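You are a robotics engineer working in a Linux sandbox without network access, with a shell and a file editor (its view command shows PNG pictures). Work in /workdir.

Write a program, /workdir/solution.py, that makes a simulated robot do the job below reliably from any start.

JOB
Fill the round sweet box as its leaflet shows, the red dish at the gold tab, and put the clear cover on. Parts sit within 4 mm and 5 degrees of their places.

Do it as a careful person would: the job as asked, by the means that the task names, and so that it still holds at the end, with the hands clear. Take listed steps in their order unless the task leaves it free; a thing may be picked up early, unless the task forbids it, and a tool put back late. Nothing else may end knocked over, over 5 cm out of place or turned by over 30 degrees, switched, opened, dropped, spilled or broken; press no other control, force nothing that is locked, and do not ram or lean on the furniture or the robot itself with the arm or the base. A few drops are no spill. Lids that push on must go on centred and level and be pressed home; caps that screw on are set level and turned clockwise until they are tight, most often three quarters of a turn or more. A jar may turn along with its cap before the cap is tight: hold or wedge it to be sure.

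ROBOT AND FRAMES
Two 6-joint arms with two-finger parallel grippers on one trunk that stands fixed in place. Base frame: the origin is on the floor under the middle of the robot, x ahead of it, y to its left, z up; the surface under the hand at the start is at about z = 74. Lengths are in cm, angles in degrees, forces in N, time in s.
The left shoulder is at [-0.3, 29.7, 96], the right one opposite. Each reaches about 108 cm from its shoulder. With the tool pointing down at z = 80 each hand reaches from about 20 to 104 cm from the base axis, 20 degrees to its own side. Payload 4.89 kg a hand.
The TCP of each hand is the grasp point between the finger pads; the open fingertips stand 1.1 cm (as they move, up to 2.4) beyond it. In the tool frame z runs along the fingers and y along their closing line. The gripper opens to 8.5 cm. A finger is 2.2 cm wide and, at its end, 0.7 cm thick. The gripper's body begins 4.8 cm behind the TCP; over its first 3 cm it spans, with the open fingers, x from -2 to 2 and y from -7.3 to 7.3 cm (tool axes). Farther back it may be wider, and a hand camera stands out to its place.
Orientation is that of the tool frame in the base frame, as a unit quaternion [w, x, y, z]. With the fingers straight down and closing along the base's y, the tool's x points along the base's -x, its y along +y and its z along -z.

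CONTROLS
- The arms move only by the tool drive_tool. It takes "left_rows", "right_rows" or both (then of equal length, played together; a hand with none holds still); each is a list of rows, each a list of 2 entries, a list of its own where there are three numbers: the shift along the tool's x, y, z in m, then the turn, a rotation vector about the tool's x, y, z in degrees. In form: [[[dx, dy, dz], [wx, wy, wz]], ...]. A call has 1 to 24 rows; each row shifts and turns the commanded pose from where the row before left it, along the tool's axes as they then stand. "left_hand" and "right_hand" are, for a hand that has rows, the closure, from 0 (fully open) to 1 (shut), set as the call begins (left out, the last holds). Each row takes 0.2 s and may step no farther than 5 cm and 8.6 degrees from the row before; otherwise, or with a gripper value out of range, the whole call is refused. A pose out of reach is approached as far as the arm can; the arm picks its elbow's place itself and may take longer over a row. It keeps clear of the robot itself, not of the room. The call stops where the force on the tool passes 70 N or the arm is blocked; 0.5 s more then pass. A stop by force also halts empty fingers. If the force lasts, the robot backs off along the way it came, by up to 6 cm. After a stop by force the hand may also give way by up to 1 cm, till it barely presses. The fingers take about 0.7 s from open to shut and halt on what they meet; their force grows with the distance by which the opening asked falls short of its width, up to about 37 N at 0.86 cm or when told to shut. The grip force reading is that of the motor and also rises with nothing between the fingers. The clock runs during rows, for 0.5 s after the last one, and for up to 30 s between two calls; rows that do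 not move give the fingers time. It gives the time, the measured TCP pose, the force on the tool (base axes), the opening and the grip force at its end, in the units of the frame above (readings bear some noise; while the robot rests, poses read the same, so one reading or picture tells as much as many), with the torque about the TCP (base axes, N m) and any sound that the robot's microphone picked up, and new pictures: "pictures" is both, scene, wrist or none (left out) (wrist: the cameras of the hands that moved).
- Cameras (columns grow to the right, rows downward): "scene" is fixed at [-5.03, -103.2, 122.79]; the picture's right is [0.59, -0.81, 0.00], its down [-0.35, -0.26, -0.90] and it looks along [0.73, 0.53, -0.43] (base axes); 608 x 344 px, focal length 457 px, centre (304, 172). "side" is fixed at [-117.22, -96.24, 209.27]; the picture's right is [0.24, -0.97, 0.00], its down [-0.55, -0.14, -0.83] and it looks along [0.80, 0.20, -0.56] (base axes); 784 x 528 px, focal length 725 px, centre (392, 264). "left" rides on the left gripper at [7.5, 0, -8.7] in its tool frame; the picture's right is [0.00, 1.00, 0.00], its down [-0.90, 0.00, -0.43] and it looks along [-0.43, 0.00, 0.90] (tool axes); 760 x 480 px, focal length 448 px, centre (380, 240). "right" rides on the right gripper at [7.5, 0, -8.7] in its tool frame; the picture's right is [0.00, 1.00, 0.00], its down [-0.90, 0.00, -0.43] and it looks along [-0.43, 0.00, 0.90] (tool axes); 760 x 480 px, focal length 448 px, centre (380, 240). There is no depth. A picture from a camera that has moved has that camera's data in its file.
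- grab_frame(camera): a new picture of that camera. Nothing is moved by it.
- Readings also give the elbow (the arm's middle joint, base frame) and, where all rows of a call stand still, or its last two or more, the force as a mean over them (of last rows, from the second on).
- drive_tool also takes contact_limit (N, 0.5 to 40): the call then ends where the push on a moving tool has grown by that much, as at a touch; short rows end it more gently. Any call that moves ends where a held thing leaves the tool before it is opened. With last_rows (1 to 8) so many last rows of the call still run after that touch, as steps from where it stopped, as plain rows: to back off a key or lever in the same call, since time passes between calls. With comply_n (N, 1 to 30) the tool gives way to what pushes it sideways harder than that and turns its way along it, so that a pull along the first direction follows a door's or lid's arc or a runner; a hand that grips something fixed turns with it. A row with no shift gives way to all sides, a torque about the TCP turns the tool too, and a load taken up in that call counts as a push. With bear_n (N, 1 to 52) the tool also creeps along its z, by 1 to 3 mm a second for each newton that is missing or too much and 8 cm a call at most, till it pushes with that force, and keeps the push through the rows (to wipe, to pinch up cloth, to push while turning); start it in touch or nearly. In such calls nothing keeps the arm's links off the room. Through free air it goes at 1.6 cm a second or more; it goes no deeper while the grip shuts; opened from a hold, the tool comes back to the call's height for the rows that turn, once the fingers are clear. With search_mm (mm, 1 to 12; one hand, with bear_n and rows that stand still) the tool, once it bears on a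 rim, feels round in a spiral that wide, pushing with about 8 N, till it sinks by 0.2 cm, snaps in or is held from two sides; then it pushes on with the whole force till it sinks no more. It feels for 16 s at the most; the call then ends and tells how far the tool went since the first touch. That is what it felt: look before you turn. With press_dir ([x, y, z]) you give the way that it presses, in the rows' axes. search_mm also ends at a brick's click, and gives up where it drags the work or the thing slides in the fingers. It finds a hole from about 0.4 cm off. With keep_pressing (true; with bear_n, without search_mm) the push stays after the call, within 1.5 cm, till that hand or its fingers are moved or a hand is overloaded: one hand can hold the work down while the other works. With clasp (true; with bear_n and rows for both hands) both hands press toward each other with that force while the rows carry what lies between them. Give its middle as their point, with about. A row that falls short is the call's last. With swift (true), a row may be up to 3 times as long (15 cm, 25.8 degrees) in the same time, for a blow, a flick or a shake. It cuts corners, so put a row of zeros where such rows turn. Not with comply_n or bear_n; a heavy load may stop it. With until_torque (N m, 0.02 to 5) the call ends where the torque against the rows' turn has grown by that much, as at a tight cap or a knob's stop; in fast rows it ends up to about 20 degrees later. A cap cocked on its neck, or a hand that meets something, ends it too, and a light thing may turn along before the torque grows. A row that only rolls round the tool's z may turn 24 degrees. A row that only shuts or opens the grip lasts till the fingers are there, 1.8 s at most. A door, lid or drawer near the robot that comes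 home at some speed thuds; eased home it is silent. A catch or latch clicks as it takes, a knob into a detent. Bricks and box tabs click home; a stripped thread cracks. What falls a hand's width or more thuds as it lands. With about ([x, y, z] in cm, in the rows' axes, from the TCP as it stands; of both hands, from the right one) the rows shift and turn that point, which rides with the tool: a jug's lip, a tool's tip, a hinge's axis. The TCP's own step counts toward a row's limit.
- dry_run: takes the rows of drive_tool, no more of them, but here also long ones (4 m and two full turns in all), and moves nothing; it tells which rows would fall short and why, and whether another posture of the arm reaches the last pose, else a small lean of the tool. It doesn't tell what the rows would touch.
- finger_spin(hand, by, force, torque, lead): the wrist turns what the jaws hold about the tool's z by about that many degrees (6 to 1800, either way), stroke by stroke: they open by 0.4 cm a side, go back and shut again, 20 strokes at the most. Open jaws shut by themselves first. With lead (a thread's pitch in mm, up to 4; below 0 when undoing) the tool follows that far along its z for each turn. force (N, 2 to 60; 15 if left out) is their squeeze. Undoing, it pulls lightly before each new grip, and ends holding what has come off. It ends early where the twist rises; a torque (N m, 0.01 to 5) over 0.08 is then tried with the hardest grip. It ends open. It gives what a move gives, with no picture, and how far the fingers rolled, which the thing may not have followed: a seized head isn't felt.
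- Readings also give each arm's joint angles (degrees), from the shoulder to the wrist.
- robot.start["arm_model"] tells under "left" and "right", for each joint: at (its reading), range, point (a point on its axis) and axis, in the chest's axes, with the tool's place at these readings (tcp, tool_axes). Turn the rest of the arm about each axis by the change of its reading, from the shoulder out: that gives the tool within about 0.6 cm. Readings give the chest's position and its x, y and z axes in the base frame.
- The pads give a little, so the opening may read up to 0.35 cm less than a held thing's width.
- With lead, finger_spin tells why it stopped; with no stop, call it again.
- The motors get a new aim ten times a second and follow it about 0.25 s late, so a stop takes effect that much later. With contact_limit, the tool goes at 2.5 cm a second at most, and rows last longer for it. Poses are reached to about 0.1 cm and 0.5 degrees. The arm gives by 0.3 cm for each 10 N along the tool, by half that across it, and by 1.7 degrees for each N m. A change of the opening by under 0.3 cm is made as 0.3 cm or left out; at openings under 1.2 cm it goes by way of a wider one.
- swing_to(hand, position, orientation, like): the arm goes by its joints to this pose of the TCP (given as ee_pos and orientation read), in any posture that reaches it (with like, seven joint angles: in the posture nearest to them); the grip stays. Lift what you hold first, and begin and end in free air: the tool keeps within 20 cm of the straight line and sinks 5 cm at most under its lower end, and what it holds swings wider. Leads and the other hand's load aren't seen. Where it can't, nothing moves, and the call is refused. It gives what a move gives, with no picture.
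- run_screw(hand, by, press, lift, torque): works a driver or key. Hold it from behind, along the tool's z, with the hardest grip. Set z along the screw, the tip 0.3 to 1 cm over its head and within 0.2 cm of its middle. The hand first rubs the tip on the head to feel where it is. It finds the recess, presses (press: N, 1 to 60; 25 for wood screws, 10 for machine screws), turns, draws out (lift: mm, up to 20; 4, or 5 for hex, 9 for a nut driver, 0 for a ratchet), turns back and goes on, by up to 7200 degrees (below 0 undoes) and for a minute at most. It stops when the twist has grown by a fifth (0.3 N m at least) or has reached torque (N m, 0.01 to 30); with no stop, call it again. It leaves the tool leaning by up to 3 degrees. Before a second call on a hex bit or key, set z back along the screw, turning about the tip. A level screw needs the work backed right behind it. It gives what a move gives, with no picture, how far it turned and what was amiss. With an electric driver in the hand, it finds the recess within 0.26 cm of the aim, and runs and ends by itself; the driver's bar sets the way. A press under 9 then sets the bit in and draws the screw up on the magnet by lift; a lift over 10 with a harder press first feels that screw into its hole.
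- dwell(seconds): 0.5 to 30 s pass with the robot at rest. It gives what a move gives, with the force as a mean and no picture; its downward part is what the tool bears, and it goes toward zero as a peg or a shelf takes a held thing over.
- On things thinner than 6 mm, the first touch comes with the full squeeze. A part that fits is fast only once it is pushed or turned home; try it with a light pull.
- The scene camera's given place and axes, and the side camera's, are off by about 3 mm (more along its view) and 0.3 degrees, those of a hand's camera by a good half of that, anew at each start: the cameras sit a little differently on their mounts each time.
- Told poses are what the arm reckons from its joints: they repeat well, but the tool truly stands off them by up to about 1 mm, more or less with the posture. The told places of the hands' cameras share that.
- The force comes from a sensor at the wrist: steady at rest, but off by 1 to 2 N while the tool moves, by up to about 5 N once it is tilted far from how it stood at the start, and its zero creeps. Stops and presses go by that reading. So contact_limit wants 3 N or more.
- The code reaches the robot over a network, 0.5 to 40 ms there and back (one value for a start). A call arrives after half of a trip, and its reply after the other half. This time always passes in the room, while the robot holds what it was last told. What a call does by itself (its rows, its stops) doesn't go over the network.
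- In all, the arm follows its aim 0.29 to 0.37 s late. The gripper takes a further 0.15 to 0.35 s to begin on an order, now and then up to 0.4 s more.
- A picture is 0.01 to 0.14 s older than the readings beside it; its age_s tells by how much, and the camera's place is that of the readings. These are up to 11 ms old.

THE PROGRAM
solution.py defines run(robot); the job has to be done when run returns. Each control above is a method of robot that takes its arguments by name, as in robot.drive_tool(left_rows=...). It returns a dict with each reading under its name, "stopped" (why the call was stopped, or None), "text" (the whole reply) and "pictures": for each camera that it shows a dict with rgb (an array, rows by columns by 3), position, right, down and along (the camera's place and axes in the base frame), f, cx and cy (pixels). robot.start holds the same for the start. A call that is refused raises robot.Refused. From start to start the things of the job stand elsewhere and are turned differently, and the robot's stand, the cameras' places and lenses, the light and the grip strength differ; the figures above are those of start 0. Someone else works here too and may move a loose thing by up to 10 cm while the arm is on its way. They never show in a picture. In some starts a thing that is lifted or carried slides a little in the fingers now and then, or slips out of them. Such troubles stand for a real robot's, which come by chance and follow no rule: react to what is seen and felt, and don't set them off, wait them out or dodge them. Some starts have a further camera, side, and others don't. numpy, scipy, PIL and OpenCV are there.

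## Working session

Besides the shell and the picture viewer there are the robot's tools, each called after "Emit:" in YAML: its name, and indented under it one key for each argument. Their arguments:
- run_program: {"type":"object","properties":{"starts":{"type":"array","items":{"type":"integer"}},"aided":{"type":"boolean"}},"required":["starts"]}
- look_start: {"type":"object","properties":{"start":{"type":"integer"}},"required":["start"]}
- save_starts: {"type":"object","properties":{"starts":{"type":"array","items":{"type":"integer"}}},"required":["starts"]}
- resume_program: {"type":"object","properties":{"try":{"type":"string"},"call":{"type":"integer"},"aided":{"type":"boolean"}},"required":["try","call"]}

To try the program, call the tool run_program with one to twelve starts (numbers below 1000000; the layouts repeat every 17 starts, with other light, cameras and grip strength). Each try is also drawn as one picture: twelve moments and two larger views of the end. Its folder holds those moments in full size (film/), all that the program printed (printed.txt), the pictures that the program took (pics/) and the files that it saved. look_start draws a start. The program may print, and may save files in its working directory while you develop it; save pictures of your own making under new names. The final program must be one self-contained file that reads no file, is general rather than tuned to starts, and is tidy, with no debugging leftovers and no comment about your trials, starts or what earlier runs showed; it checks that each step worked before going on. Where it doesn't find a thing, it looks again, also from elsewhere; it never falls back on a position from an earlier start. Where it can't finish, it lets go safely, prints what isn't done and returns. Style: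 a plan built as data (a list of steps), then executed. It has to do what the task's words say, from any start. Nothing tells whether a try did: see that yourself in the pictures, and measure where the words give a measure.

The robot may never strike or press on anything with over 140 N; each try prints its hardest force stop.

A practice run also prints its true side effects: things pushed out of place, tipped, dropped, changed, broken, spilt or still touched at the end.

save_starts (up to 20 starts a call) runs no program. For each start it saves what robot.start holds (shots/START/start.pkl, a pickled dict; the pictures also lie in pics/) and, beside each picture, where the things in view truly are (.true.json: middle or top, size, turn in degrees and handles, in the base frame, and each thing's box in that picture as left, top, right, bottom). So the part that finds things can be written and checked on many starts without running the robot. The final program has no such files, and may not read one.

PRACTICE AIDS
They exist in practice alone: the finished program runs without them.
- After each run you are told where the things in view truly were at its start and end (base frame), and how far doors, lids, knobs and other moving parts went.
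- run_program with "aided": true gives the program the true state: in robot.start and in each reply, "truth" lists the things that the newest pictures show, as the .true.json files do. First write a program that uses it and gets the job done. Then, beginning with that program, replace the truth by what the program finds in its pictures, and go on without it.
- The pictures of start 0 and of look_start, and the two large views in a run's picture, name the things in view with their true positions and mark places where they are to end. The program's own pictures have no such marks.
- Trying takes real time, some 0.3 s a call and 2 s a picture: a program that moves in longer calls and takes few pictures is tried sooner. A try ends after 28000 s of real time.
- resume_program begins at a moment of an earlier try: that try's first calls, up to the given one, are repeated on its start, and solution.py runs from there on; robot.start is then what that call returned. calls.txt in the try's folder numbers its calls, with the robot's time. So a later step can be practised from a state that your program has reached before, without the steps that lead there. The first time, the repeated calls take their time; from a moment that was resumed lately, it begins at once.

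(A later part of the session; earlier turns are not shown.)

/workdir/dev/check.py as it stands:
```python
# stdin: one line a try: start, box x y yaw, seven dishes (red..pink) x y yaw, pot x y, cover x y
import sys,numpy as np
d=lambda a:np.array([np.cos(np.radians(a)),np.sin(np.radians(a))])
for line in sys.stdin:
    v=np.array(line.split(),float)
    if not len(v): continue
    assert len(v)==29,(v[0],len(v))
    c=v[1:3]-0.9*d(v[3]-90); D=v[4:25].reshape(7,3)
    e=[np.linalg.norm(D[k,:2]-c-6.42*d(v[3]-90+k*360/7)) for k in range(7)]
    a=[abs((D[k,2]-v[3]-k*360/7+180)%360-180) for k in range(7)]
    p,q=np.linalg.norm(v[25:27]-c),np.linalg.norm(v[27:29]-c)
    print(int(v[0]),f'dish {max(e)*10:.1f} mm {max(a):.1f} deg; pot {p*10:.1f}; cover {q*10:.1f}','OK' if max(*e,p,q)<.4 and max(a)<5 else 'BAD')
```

View /workdir/runs/019_start5113/film/05_142s.png

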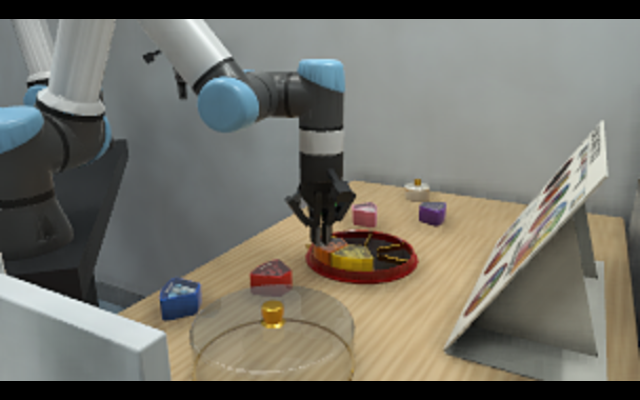

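Emit:
run_program:
  starts: [5122,5123,5124,5125,5126,73019,184467,290533,402881,615294,777002,948315]
  aided: false

```text
start 5122: the program ran to its end; ended at 561 s after 254 calls; force stops 0; side effects: none; picture: runs/020_start5122/film.png
truly, at the start (base frame, cm): round enamel box middle [62.1, -52.2, 75.1], turned -134.0 degrees; red sweet dish middle [40.2, -57.3, 75.9], turned 111.0 degrees; orange sweet dish middle [86.6, -25.6, 75.9], turned 127.0 degrees; yellow sweet dish middle [84.6, -48.5, 75.9], turned -37.0 degrees; green sweet dish middle [66.8, -28.2, 75.9], turned 147.0 degrees; blue sweet dish middle [29.0, -66.1, 75.9], turned 66.0 degrees; purple sweet dish middle [94.4, -40.4, 75.9], turned -121.0 degrees; pink sweet dish middle [81.0, -31.9, 75.9], turned 149.0 degrees; white centre pot middle [77.3, -19.8, 76.6], turned -20.0 degrees; clear cover middle [49.6, -74.5, 78.3], turned -37.0 degrees; spray bottle middle [17.7, -105.4, 93.5], turned -30.0 degrees
truly, at the end (base frame, cm): round enamel box middle [62.1, -52.2, 75.1], turned -134.0 degrees; red sweet dish middle [58.2, -48.4, 76.6], turned -134.0 degrees; orange sweet dish middle [56.4, -53.7, 76.6], turned -82.0 degrees; yellow sweet dish middle [59.4, -58.3, 76.6], turned -31.0 degrees; green sweet dish middle [65.0, -58.8, 76.6], turned 20.0 degrees; blue sweet dish middle [68.9, -54.8, 76.6], turned 72.0 degrees; purple sweet dish middle [68.1, -49.4, 76.6], turned 123.0 degrees; pink sweet dish middle [63.3, -46.5, 76.6], turned 174.0 degrees; white centre pot middle [62.8, -52.9, 77.3], turned -13.0 degrees; clear cover middle [62.8, -52.9, 79.0], turned -37.0 degrees; sweet box leaflet middle [91.1, -66.7, 87.3], turned -135.0 degrees
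put the pink dish in: stopped in row 10 (right hand): the held thing left the tool; the commanded pose is now the measured one
put the pot in the middle: stopped in row 10 (right hand): the held thing left the tool; the commanded pose is now the measured one
put the pot in the middle: stopped in row 5 (right hand): the held thing left the tool; the commanded pose is now the measured one
The box is filled and covered.

start 5123: the program ran to its end; ended at 399 s after 182 calls; force stops 0; side effects: none; picture: runs/020_start5123/film.png
truly, at the start (base frame, cm): round enamel box middle [62.3, -53.1, 75.1], turned -135.0 degrees; red sweet dish middle [33.0, -59.0, 75.9], turned 96.0 degrees; orange sweet dish middle [81.4, -30.0, 75.9], turned 149.0 degrees; yellow sweet dish middle [83.3, -44.4, 75.9], turned -31.0 degrees; green sweet dish middle [63.4, -28.5, 75.9], turned 2.0 degrees; blue sweet dish middle [26.2, -69.7, 75.9], turned 67.0 degrees; purple sweet dish middle [94.7, -42.3, 75.9], turned -51.0 degrees; pink sweet dish middle [71.2, -38.2, 75.9], turned -50.0 degrees; white centre pot middle [77.9, -15.1, 76.6], turned 13.0 degrees; clear cover middle [46.8, -77.6, 78.3], turned -30.0 degrees; spray bottle middle [17.7, -105.4, 93.5], turned -30.0 degrees
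truly, at the end (base frame, cm): round enamel box middle [62.3, -53.1, 75.1], turned -135.0 degrees; red sweet dish middle [58.5, -49.3, 76.6], turned -135.0 degrees; orange sweet dish middle [56.6, -54.5, 76.6], turned -83.0 degrees; yellow sweet dish middle [59.6, -59.1, 76.6], turned -32.0 degrees; green sweet dish middle [65.0, -59.8, 76.6], turned 19.0 degrees; blue sweet dish middle [69.0, -55.8, 76.6], turned 71.0 degrees; purple sweet dish middle [68.3, -50.4, 76.6], turned 123.0 degrees; pink sweet dish middle [63.7, -47.4, 76.6], turned 174.0 degrees; white centre pot middle [62.9, -53.7, 77.3], turned 13.0 degrees; clear cover middle [62.9, -53.8, 79.0], turned -30.0 degrees; sweet box leaflet middle [88.8, -72.7, 87.3], turned -130.0 degrees
The box is filled and covered.

start 5124: the program ran to its end; ended at 516 s after 228 calls; force stops 0; side effects: none; picture: runs/020_start5124/film.png
truly, at the start (base frame, cm): round enamel box middle [62.3, -53.1, 75.1], turned -135.0 degrees; red sweet dish middle [38.9, -62.2, 75.9], turned -149.0 degrees; orange sweet dish middle [86.2, -29.6, 75.9], turned 44.0 degrees; yellow sweet dish middle [79.8, -45.7, 75.9], turned 84.0 degrees; green sweet dish middle [63.9, -26.9, 75.9], turned -134.0 degrees; blue sweet dish middle [29.1, -67.2, 75.9], turned 152.0 degrees; purple sweet dish middle [95.3, -41.3, 75.9], turned 156.0 degrees; pink sweet dish middle [71.2, -34.6, 75.9], turned 123.0 degrees; white centre pot middle [76.3, -19.7, 76.6], turned 132.0 degrees; clear cover middle [49.0, -78.8, 78.3], turned 42.0 degrees; spray bottle middle [17.7, -105.4, 93.5], turned -30.0 degrees
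truly, at the end (base frame, cm): round enamel box middle [62.3, -53.0, 75.1], turned -135.0 degrees; red sweet dish middle [58.5, -49.0, 76.6], turned -136.0 degrees; orange sweet dish middle [56.4, -54.2, 76.6], turned -83.0 degrees; yellow sweet dish middle [59.6, -59.0, 76.6], turned -33.0 degrees; green sweet dish middle [65.1, -59.7, 76.6], turned 19.0 degrees; blue sweet dish middle [69.0, -55.9, 76.6], turned 70.0 degrees; purple sweet dish middle [68.3, -50.3, 76.6], turned 122.0 degrees; pink sweet dish middle [63.7, -47.2, 76.6], turned 173.0 degrees; white centre pot middle [62.9, -53.7, 77.3], turned 132.0 degrees; clear cover middle [63.0, -53.6, 79.0], turned 43.0 degrees; sweet box leaflet middle [89.9, -71.5, 87.3], turned -140.0 degrees
put the red dish in: the red part is no longer between the fingers
put the green dish in: stopped in row 8 (right hand): the held thing left the tool; the commanded pose is now the measured one
The box is filled and covered.

start 5125: the program ran to its end; ended at 401 s after 187 calls; force stops 0; side effects: none; picture: runs/020_start5125/film.png
truly, at the start (base frame, cm): round enamel box middle [63.6, -53.9, 75.1], turned -133.0 degrees; red sweet dish middle [33.0, -60.6, 75.9], turned 165.0 degrees; orange sweet dish middle [83.8, -27.5, 75.9], turned -107.0 degrees; yellow sweet dish middle [79.2, -45.1, 75.9], turned 43.0 degrees; green sweet dish middle [58.9, -30.8, 75.9], turned 119.0 degrees; blue sweet dish middle [20.7, -70.3, 75.9], turned 3.0 degrees; purple sweet dish middle [86.8, -39.7, 75.9], turned -45.0 degrees; pink sweet dish middle [73.4, -32.2, 75.9], turned -158.0 degrees; white centre pot middle [76.5, -18.1, 76.6], turned 103.0 degrees; clear cover middle [46.4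, -76.0, 78.3], turned 125.0 degrees; sweet box leaflet middle [89.0, -72.7, 87.3], turned -132.0 degrees
truly, at the end (base frame, cm): round enamel box middle [63.6, -53.9, 75.1], turned -133.0 degrees; red sweet dish middle [59.6, -50.0, 76.6], turned -133.0 degrees; orange sweet dish middle [58.0, -55.5, 76.6], turned -82.0 degrees; yellow sweet dish middle [61.0, -60.0, 76.6], turned -30.0 degrees; green sweet dish middle [66.5, -60.5, 76.6], turned 21.0 degrees; blue sweet dish middle [70.4, -56.4, 76.6], turned 73.0 degrees; purple sweet dish middle [69.6, -51.0, 76.6], turned 124.0 degrees; pink sweet dish middle [64.7, -48.2, 76.6], turned 175.0 degrees; white centre pot middle [64.3, -54.6, 77.3], turned 103.0 degrees; clear cover middle [64.2, -54.6, 79.0], turned 125.0 degrees; sweet box leaflet middle [89.0, -72.7, 87.3], turned -132.0 degrees
The box is filled and covered.

start 5126: the program ran to its end; ended at 459 s after 203 calls; force stops 0; side effects: none; picture: runs/020_start5126/film.png
truly, at the start (base frame, cm): round enamel box middle [61.0, -52.8, 75.1], turned -43.0 degrees; red sweet dish middle [40.2, -62.8, 75.9], turned -41.0 degrees; orange sweet dish middle [93.2, -25.2, 75.9], turned -23.0 degrees; yellow sweet dish middle [82.1, -48.6, 75.9], turned -54.0 degrees; green sweet dish middle [71.1, -27.4, 75.9], turned 128.0 degrees; blue sweet dish middle [32.2, -68.9, 75.9], turned 146.0 degrees; purple sweet dish middle [83.7, -30.5, 75.9], turned -41.0 degrees; pink sweet dish middle [69.2, -36.9, 75.9], turned -52.0 degrees; white centre pot middle [77.3, -16.6, 76.6], turned 85.0 degrees; clear cover middle [45.8, -82.2, 78.3], turned 35.0 degrees
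truly, at the end (base frame, cm): round enamel box middle [61.0, -52.8, 75.1], turned -44.0 degrees; red sweet dish middle [57.3, -56.7, 76.6], turned -43.0 degrees; orange sweet dish middle [62.5, -58.5, 76.6], turned 8.0 degrees; yellow sweet dish middle [67.2, -55.6, 76.6], turned 60.0 degrees; green sweet dish middle [67.7, -49.9, 76.6], turned 111.0 degrees; blue sweet dish middle [63.5, -45.9, 76.6], turned 162.0 degrees; purple sweet dish middle [58.1, -46.7, 76.6], turned -146.0 degrees; pink sweet dish middle [55.2, -51.6, 76.6], turned -95.0 degrees; white centre pot middle [61.7, -52.1, 77.3], turned 85.0 degrees; clear cover middle [61.7, -52.1, 79.0], turned 35.0 degrees; sweet box leaflet middle [90.7, -71.7, 87.3], turned -134.0 degrees
put the yellow dish in: the yellow part is no longer between the fingers
The box is filled and covered.

start 73019: the program ran to its end; ended at 449 s after 200 calls; force stops 0; side effects: none; picture: runs/020_start73019/film.png
truly, at the start (base frame, cm): round enamel box middle [65.0, -58.2, 75.1], turned 142.0 degrees; red sweet dish middle [42.9, -50.1, 75.9], turned 166.0 degrees; orange sweet dish middle [88.7, -20.4, 75.9], turned 74.0 degrees; yellow sweet dish middle [82.2, -47.0, 75.9], turned 86.0 degrees; green sweet dish middle [66.1, -27.6, 75.9], turned -72.0 degrees; blue sweet dish middle [33.1, -56.6, 75.9], turned 94.0 degrees; purple sweet dish middle [93.5, -37.9, 75.9], turned -20.0 degrees; pink sweet dish middle [72.4, -36.2, 75.9], turned 107.0 degrees; white centre pot middle [76.5, -17.2, 76.6], turned -143.0 degrees; clear cover middle [41.9, -72.6, 78.3], turned -134.0 degrees
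truly, at the end (base frame, cm): round enamel box middle [65.0, -58.2, 75.1], turned 142.0 degrees; red sweet dish middle [68.4, -53.9, 76.6], turned 142.0 degrees; orange sweet dish middle [63.0, -52.5, 76.6], turned -166.0 degrees; yellow sweet dish middle [58.7, -56.2, 76.6], turned -114.0 degrees; green sweet dish middle [58.7, -62.0, 76.6], turned -64.0 degrees; blue sweet dish middle [63.1, -65.2, 76.6], turned -12.0 degrees; purple sweet dish middle [68.6, -63.9, 76.6], turned 39.0 degrees; pink sweet dish middle [70.9, -58.9, 76.6], turned 91.0 degrees; white centre pot middle [64.5, -58.9, 77.3], turned -143.0 degrees; clear cover middle [64.5, -59.0, 79.0], turned -134.0 degrees; sweet box leaflet middle [79.8, -81.4, 87.3], turned -134.0 degrees
truly, parts that move: spray bottle trigger turns from 0 (shut) to 20 (open) degrees: -0 at the start, -0 to -0 on the way, -0 at the end
put the orange dish in: stopped in row 6 (right hand): the held thing left the tool; the commanded pose is now the measured one
The box is filled and covered.

start 184467: the program ran to its end; ended at 533 s after 235 calls; force stops 0; side effects: none; picture: runs/020_start184467/film.png
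truly, at the start (base frame, cm): round enamel box middle [62.7, -56.5, 75.1], turned 46.0 degrees; red sweet dish middle [41.8, -49.3, 75.9], turned -84.0 degrees; orange sweet dish middle [78.7, -19.2, 75.9], turned 33.0 degrees; yellow sweet dish middle [88.1, -48.2, 75.9], turned 91.0 degrees; green sweet dish middle [66.0, -29.5, 75.9], turned 129.0 degrees; blue sweet dish middle [32.8, -62.9, 75.9], turned -21.0 degrees; purple sweet dish middle [93.1, -38.1, 75.9], turned 97.0 degrees; pink sweet dish middle [79.0, -39.5, 75.9], turned -81.0 degrees; white centre pot middle [91.6, -20.1, 76.6], turned 107.0 degrees; clear cover middle [45.9, -78.0, 78.3], turned -133.0 degrees
truly, at the end (base frame, cm): round enamel box middle [62.7, -56.5, 75.1], turned 46.0 degrees; red sweet dish middle [66.6, -60.3, 76.6], turned 45.0 degrees; orange sweet dish middle [68.4, -55.1, 76.6], turned 97.0 degrees; yellow sweet dish middle [65.4, -50.5, 76.6], turned 149.0 degrees; green sweet dish middle [59.9, -49.9, 76.6], turned -160.0 degrees; blue sweet dish middle [56.0, -53.9, 76.6], turned -109.0 degrees; purple sweet dish middle [56.7, -59.4, 76.6], turned -57.0 degrees; pink sweet dish middle [61.3, -62.3, 76.6], turned -6.0 degrees; white centre pot middle [62.1, -55.8, 77.3], turned 105.0 degrees; clear cover middle [62.0, -55.9, 79.0], turned -133.0 degrees; sweet box leaflet middle [85.9, -75.7, 87.3], turned -137.0 degrees
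put the purple dish in: stopped in row 15 (right hand): the held thing left the tool; the commanded pose is now the measured one
put the pot in the middle: stopped in row 6 (right hand): the held thing left the tool; the commanded pose is now the measured one
The box is filled and covered.

start 290533: the program ran to its end; ended at 485 s after 213 calls; force stops 0; side effects: none; picture: runs/020_start290533/film.png
truly, at the start (base frame, cm): round enamel box middle [60.9, -64.2, 75.1], turned -140.0 degrees; red sweet dish middle [37.1, -61.7, 75.9], turned 102.0 degrees; orange sweet dish middle [89.4, -28.9, 75.9], turned -71.0 degrees; yellow sweet dish middle [87.5, -51.9, 75.9], turned -104.0 degrees; green sweet dish middle [66.0, -34.0, 75.9], turned -14.0 degrees; blue sweet dish middle [27.2, -72.6, 75.9], turned 174.0 degrees; purple sweet dish middle [80.3, -38.5, 75.9], turned 116.0 degrees; pink sweet dish middle [71.4, -45.4, 75.9], turned -90.0 degrees; white centre pot middle [75.7, -24.9, 76.6], turned 35.0 degrees; clear cover middle [40.2, -83.6, 78.3], turned -137.0 degrees; spray bottle trigger middle [14.5, -110.6, 102.5], turned to -0.0 degrees (shut 0.0, open 20.0); spray bottle middle [17.7, -112.4, 93.5], turned -30.0 degrees
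truly, at the end (base frame, cm): round enamel box middle [60.9, -64.2, 75.1], turned -140.0 degrees; red sweet dish middle [57.4, -60.0, 76.6], turned -140.0 degrees; orange sweet dish middle [55.0, -65.1, 76.6], turned -89.0 degrees; yellow sweet dish middle [57.5, -70.0, 76.6], turned -37.0 degrees; green sweet dish middle [63.0, -71.1, 76.6], turned 14.0 degrees; blue sweet dish middle [67.2, -67.6, 76.6], turned 66.0 degrees; purple sweet dish middle [67.1, -62.1, 76.6], turned 117.0 degrees; pink sweet dish middle [62.7, -58.7, 76.6], turned 169.0 degrees; white centre pot middle [61.4, -64.9, 77.3], turned 36.0 degrees; clear cover middle [61.5, -65.1, 79.0], turned -140.0 degrees; sweet box leaflet middle [84.2, -81.0, 87.3], turned -130.0 degrees
truly, parts that move: spray bottle trigger turns from 0 (shut) to 20 (open) degrees: -0 at the start, -0 to -0 on the way, -0 at the end
put the red dish in: stopped in row 7 (right hand): the held thing left the tool; the commanded pose is now the measured one
The box is filled and covered.

start 402881: the program ran to its end; ended at 494 s after 221 calls; force stops 0; side effects: none; picture: runs/020_start402881/film.png
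truly, at the start (base frame, cm): round enamel box middle [64.2, -54.3, 75.1], turned -135.0 degrees; red sweet dish middle [40.3, -56.2, 75.9], turned -173.0 degrees; orange sweet dish middle [84.9, -29.6, 75.9], turned -145.0 degrees; yellow sweet dish middle [84.0, -51.4, 75.9], turned 126.0 degrees; green sweet dish middle [58.4, -32.2, 75.9], turned -147.0 degrees; blue sweet dish middle [33.9, -64.9, 75.9], turned -62.0 degrees; purple sweet dish middle [87.7, -40.7, 75.9], turned -117.0 degrees; pink sweet dish middle [72.3, -39.1, 75.9], turned -134.0 degrees; white centre pot middle [72.2, -25.5, 76.6], turned -158.0 degrees; clear cover middle [47.5, -75.6, 78.3], turned -45.0 degrees
truly, at the end (base frame, cm): round enamel box middle [64.2, -54.3, 75.1], turned -135.0 degrees; red sweet dish middle [60.3, -50.4, 76.6], turned -135.0 degrees; orange sweet dish middle [58.4, -55.8, 76.6], turned -83.0 degrees; yellow sweet dish middle [61.5, -60.3, 76.6], turned -32.0 degrees; green sweet dish middle [66.9, -61.0, 76.6], turned 19.0 degrees; blue sweet dish middle [70.9, -57.1, 76.6], turned 71.0 degrees; purple sweet dish middle [70.3, -51.6, 76.6], turned 122.0 degrees; pink sweet dish middle [65.6, -48.5, 76.6], turned 174.0 degrees; white centre pot middle [64.8, -55.0, 77.3], turned -158.0 degrees; clear cover middle [64.9, -54.9, 79.0], turned -47.0 degrees; sweet box leaflet middle [87.1, -71.9, 87.3], turned -137.0 degrees
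put the blue dish in: stopped in row 8 (right hand): the held thing left the tool; the commanded pose is now the measured one
put the green dish in: stopped in row 15 (right hand): the held thing left the tool; the commanded pose is now the measured one
The box is filled and covered.

start 615294: the program ran to its end; ended at 406 s after 187 calls; force stops 0; side effects: none; picture: runs/020_start615294/film.png
truly, at the start (base frame, cm): round enamel box middle [62.3, -53.1, 75.1], turned -135.0 degrees; red sweet dish middle [46.5, -60.4, 75.9], turned -142.0 degrees; orange sweet dish middle [83.8, -28.6, 75.9], turned -106.0 degrees; yellow sweet dish middle [82.3, -46.5, 75.9], turned -84.0 degrees; green sweet dish middle [66.6, -26.1, 75.9], turned 77.0 degrees; blue sweet dish middle [31.5, -62.8, 75.9], turned -107.0 degrees; purple sweet dish middle [88.0, -38.4, 75.9], turned 46.0 degrees; pink sweet dish middle [72.7, -35.0, 75.9], turned 75.0 degrees; white centre pot middle [92.4, -22.0, 76.6], turned 76.0 degrees; clear cover middle [42.5, -80.1, 78.3], turned -47.0 degrees
truly, at the end (base frame, cm): round enamel box middle [62.3, -53.1, 75.1], turned -135.0 degrees; red sweet dish middle [58.5, -49.2, 76.6], turned -135.0 degrees; orange sweet dish middle [56.6, -54.4, 76.6], turned -83.0 degrees; yellow sweet dish middle [59.5, -59.1, 76.6], turned -32.0 degrees; green sweet dish middle [65.0, -59.7, 76.6], turned 19.0 degrees; blue sweet dish middle [68.9, -55.8, 76.6], turned 71.0 degrees; purple sweet dish middle [68.3, -50.4, 76.6], turned 122.0 degrees; pink sweet dish middle [63.6, -47.4, 76.6], turned 174.0 degrees; white centre pot middle [62.9, -53.7, 77.3], turned 76.0 degrees; clear cover middle [62.9, -53.7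, 79.0], turned -47.0 degrees; sweet box leaflet middle [86.0, -76.3, 87.3], turned -135.0 degrees
The box is filled and covered.

start 777002: the program ran to its end; ended at 399 s after 187 calls; force stops 0; side effects: none; picture: runs/020_start777002/film.png
truly, at the start (base frame, cm): round enamel box middle [62.7, -56.5, 75.1], turned 46.0 degrees; red sweet dish middle [41.8, -49.3, 75.9], turned -84.0 degrees; orange sweet dish middle [78.7, -19.2, 75.9], turned 33.0 degrees; yellow sweet dish middle [88.1, -48.2, 75.9], turned 91.0 degrees; green sweet dish middle [66.0, -29.5, 75.9], turned 129.0 degrees; blue sweet dish middle [32.8, -62.9, 75.9], turned -21.0 degrees; purple sweet dish middle [93.1, -38.1, 75.9], turned 97.0 degrees; pink sweet dish middle [79.0, -39.5, 75.9], turned -81.0 degrees; white centre pot middle [91.6, -20.1, 76.6], turned 107.0 degrees; clear cover middle [45.9, -78.0, 78.3], turned -133.0 degrees
truly, at the end (base frame, cm): round enamel box middle [62.7, -56.5, 75.1], turned 46.0 degrees; red sweet dish middle [66.6, -60.3, 76.6], turned 46.0 degrees; orange sweet dish middle [68.3, -55.1, 76.6], turned 97.0 degrees; yellow sweet dish middle [65.3, -50.4, 76.6], turned 149.0 degrees; green sweet dish middle [59.8, -49.9, 76.6], turned -160.0 degrees; blue sweet dish middle [56.0, -53.9, 76.6], turned -109.0 degrees; purple sweet dish middle [56.7, -59.4, 76.6], turned -57.0 degrees; pink sweet dish middle [61.4, -62.3, 76.6], turned -6.0 degrees; white centre pot middle [62.0, -55.9, 77.3], turned 108.0 degrees; clear cover middle [62.1, -55.9, 79.0], turned -133.0 degrees; sweet box leaflet middle [85.9, -75.7, 87.3], turned -137.0 degrees
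The box is filled and covered.

start 948315: the program ran to its end; ended at 393 s after 182 calls; force stops 0; side effects: none; picture: runs/020_start948315/film.png
truly, at the start (base frame, cm): round enamel box middle [65.1, -58.2, 75.1], turned 142.0 degrees; red sweet dish middle [42.9, -50.0, 75.9], turned 166.0 degrees; orange sweet dish middle [88.7, -20.3, 75.9], turned 74.0 degrees; yellow sweet dish middle [82.2, -47.0, 75.9], turned 86.0 degrees; green sweet dish middle [66.1, -27.6, 75.9], turned -72.0 degrees; blue sweet dish middle [33.1, -56.6, 75.9], turned 94.0 degrees; purple sweet dish middle [93.5, -37.9, 75.9], turned -20.0 degrees; pink sweet dish middle [72.5, -36.2, 75.9], turned 107.0 degrees; white centre pot middle [76.5, -17.1, 76.6], turned -143.0 degrees; clear cover middle [41.9, -72.6, 78.3], turned -134.0 degrees; sweet box leaflet middle [79.8, -81.4, 87.3], turned -134.0 degrees
truly, at the end (base frame, cm): round enamel box middle [65.1, -58.2, 75.1], turned 142.0 degrees; red sweet dish middle [68.4, -53.9, 76.6], turned 142.0 degrees; orange sweet dish middle [63.0, -52.7, 76.6], turned -166.0 degrees; yellow sweet dish middle [58.8, -56.3, 76.6], turned -115.0 degrees; green sweet dish middle [58.8, -61.8, 76.6], turned -64.0 degrees; blue sweet dish middle [63.2, -65.2, 76.6], turned -12.0 degrees; purple sweet dish middle [68.6, -63.9, 76.6], turned 39.0 degrees; pink sweet dish middle [71.0, -58.9, 76.6], turned 91.0 degrees; white centre pot middle [64.5, -59.0, 77.3], turned -143.0 degrees; clear cover middle [64.5, -59.0, 79.0], turned -134.0 degrees; sweet box leaflet middle [79.8, -81.4, 87.3], turned -134.0 degrees
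truly, parts that move: spray bottle trigger turns from 0 (shut) to 20 (open) degrees: -0 at the start, -0 to -0 on the way, -0 at the end
The box is filled and covered.
```

```bash
cd /workdir && python3 dev/check.py <<'EOF'
5122 62.1 -52.2 -134  58.2 -48.4 -134 56.4 -53.7 -82 59.4 -58.3 -31 65.0 -58.8 20 68.9 -54.8 72 68.1 -49.4 123 63.3 -46.5 174  62.8 -52.9 62.8 -52.9
5123 62.3 -53.1 -135  58.5 -49.3 -135 56.6 -54.5 -83 59.6 -59.1 -32 65.0 -59.8 19 69.0 -55.8 71 68.3 -50.4 123 63.7 -47.4 174  62.9 -53.7 62.9 -53.8
5124 62.3 -53.0 -135  58.5 -49.0 -136 56.4 -54.2 -83 59.6 -59.0 -33 65.1 -59.7 19 69.0 -55.9 70 68.3 -50.3 122 63.7 -47.2 173  62.9 -53.7 63.0 -53.6
5125 63.6 -53.9 -133  59.6 -50.0 -133 58.0 -55.5 -82 61.0 -60.0 -30 66.5 -60.5 21 70.4 -56.4 73 69.6 -51.0 124 64.7 -48.2 175  64.3 -54.6 64.2 -54.6
5126 61.0 -52.8 -44  57.3 -56.7 -43 62.5 -58.5 8 67.2 -55.6 60 67.7 -49.9 111 63.5 -45.9 162 58.1 -46.7 -146 55.2 -51.6 -95  61.7 -52.1 61.7 -52.1
73019 65.0 -58.2 142  68.4 -53.9 142 63.0 -52.5 -166 58.7 -56.2 -114 58.7 -62.0 -64 63.1 -65.2 -12 68.6 -63.9 39 70.9 -58.9 91  64.5 -58.9 64.5 -59.0
184467 62.7 -56.5 46  66.6 -60.3 45 68.4 -55.1 97 65.4 -50.5 149 59.9 -49.9 -160 56.0 -53.9 -109 56.7 -59.4 -57 61.3 -62.3 -6  62.1 -55.8 62.0 -55.9
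290533 60.9 -64.2 -140  57.4 -60.0 -140 55.0 -65.1 -89 57.5 -70.0 -37 63.0 -71.1 14 67.2 -67.6 66 67.1 -62.1 117 62.7 -58.7 169  61.4 -64.9 61.5 -65.1
402881 64.2 -54.3 -135  60.3 -50.4 -135 58.4 -55.8 -83 61.5 -60.3 -32 66.9 -61.0 19 70.9 -57.1 71 70.3 -51.6 122 65.6 -48.5 174  64.8 -55.0 64.9 -54.9
615294 62.3 -53.1 -135  58.5 -49.2 -135 56.6 -54.4 -83 59.5 -59.1 -32 65.0 -59.7 19 68.9 -55.8 71 68.3 -50.4 122 63.6 -47.4 174  62.9 -53.7 62.9 -53.7
777002 62.7 -56.5 46  66.6 -60.3 46 68.3 -55.1 97 65.3 -50.4 149 59.8 -49.9 -160 56.0 -53.9 -109 56.7 -59.4 -57 61.4 -62.3 -6  62.0 -55.9 62.1 -55.9
948315 65.1 -58.2 142  68.4 -53.9 142 63.0 -52.7 -166 58.8 -56.3 -115 58.8 -61.8 -64 63.2 -65.2 -12 68.6 -63.9 39 71.0 -58.9 91  64.5 -59.0 64.5 -59.0
EOF
echo slips: $(cat runs/019_*/printed.txt runs/020_*/printed.txt | grep -c 'left the tool') not-held: $(cat runs/019_*/printed.txt runs/020_*/printed.txt | grep -c 'is not held')
echo tries with a slip: $(grep -lE 'left the tool|is not held' runs/019_*/printed.txt runs/020_*/printed.txt | wc -l)
cat runs/019_*/printed.txt runs/020_*/printed.txt | sed 's/^[^:]*: //; s/row [0-9]*/row N/; s/the [a-z]* part/the X part/' | sort | uniq -c
cmp solution.py runs/020_start948315/solution.py && echo same file; grep -nE 'open\(|truth|pickle|imwrite|\.save\(' solution.py
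```

```text
5122 dish 0.9 mm 0.6 deg; pot 0.9; cover 0.9 OK
5123 dish 1.5 mm 0.9 deg; pot 0.5; cover 0.7 OK
5124 dish 2.2 mm 1.0 deg; pot 0.7; cover 0.7 OK
5125 dish 1.4 mm 0.6 deg; pot 1.0; cover 1.0 OK
5126 dish 2.1 mm 1.1 deg; pot 0.9; cover 0.9 OK
73019 dish 2.5 mm 1.1 deg; pot 0.5; cover 1.1 OK
184467 dish 1.5 mm 1.0 deg; pot 0.9; cover 0.6 OK
290533 dish 1.7 mm 0.4 deg; pot 0.8; cover 2.1 OK
402881 dish 1.6 mm 0.6 deg; pot 0.7; cover 0.7 OK
615294 dish 1.1 mm 0.6 deg; pot 0.5; cover 0.5 OK
777002 dish 1.3 mm 0.7 deg; pot 0.6; cover 0.5 OK
948315 dish 1.4 mm 0.6 deg; pot 1.0; cover 1.0 OK
slips: 20 not-held: 1
tries with a slip: 12
     24 The box is filled and covered.
     20 stopped in row N (right hand): the held thing left the tool; the commanded pose is now the measured one
      5 the X part is no longer between the fingers
      1 the X part is not held
      1 the fingers touched something on their way to the X part
same file
```

View /workdir/runs/020_start5122/film.png

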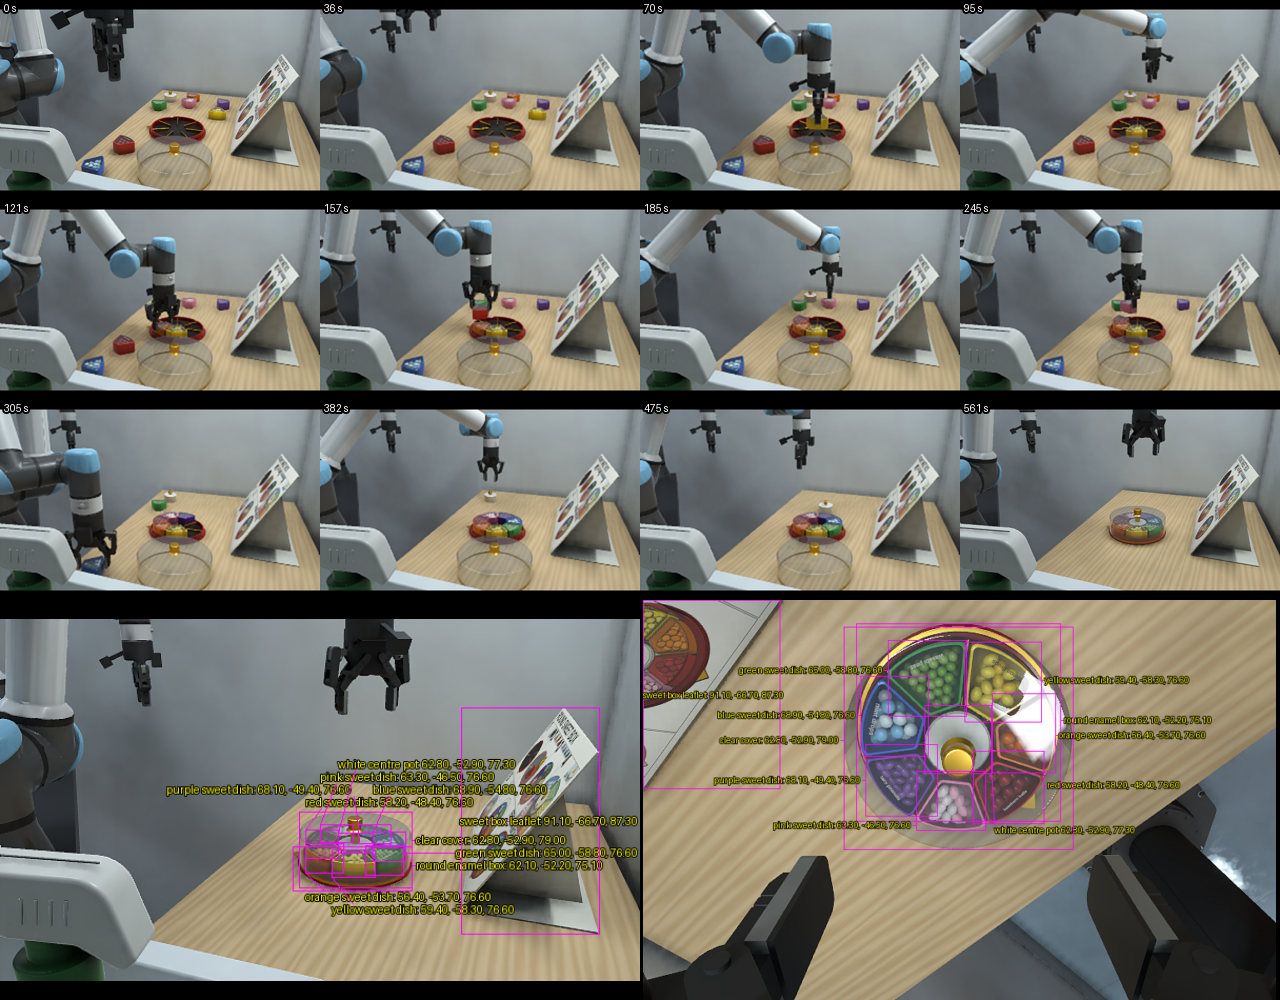

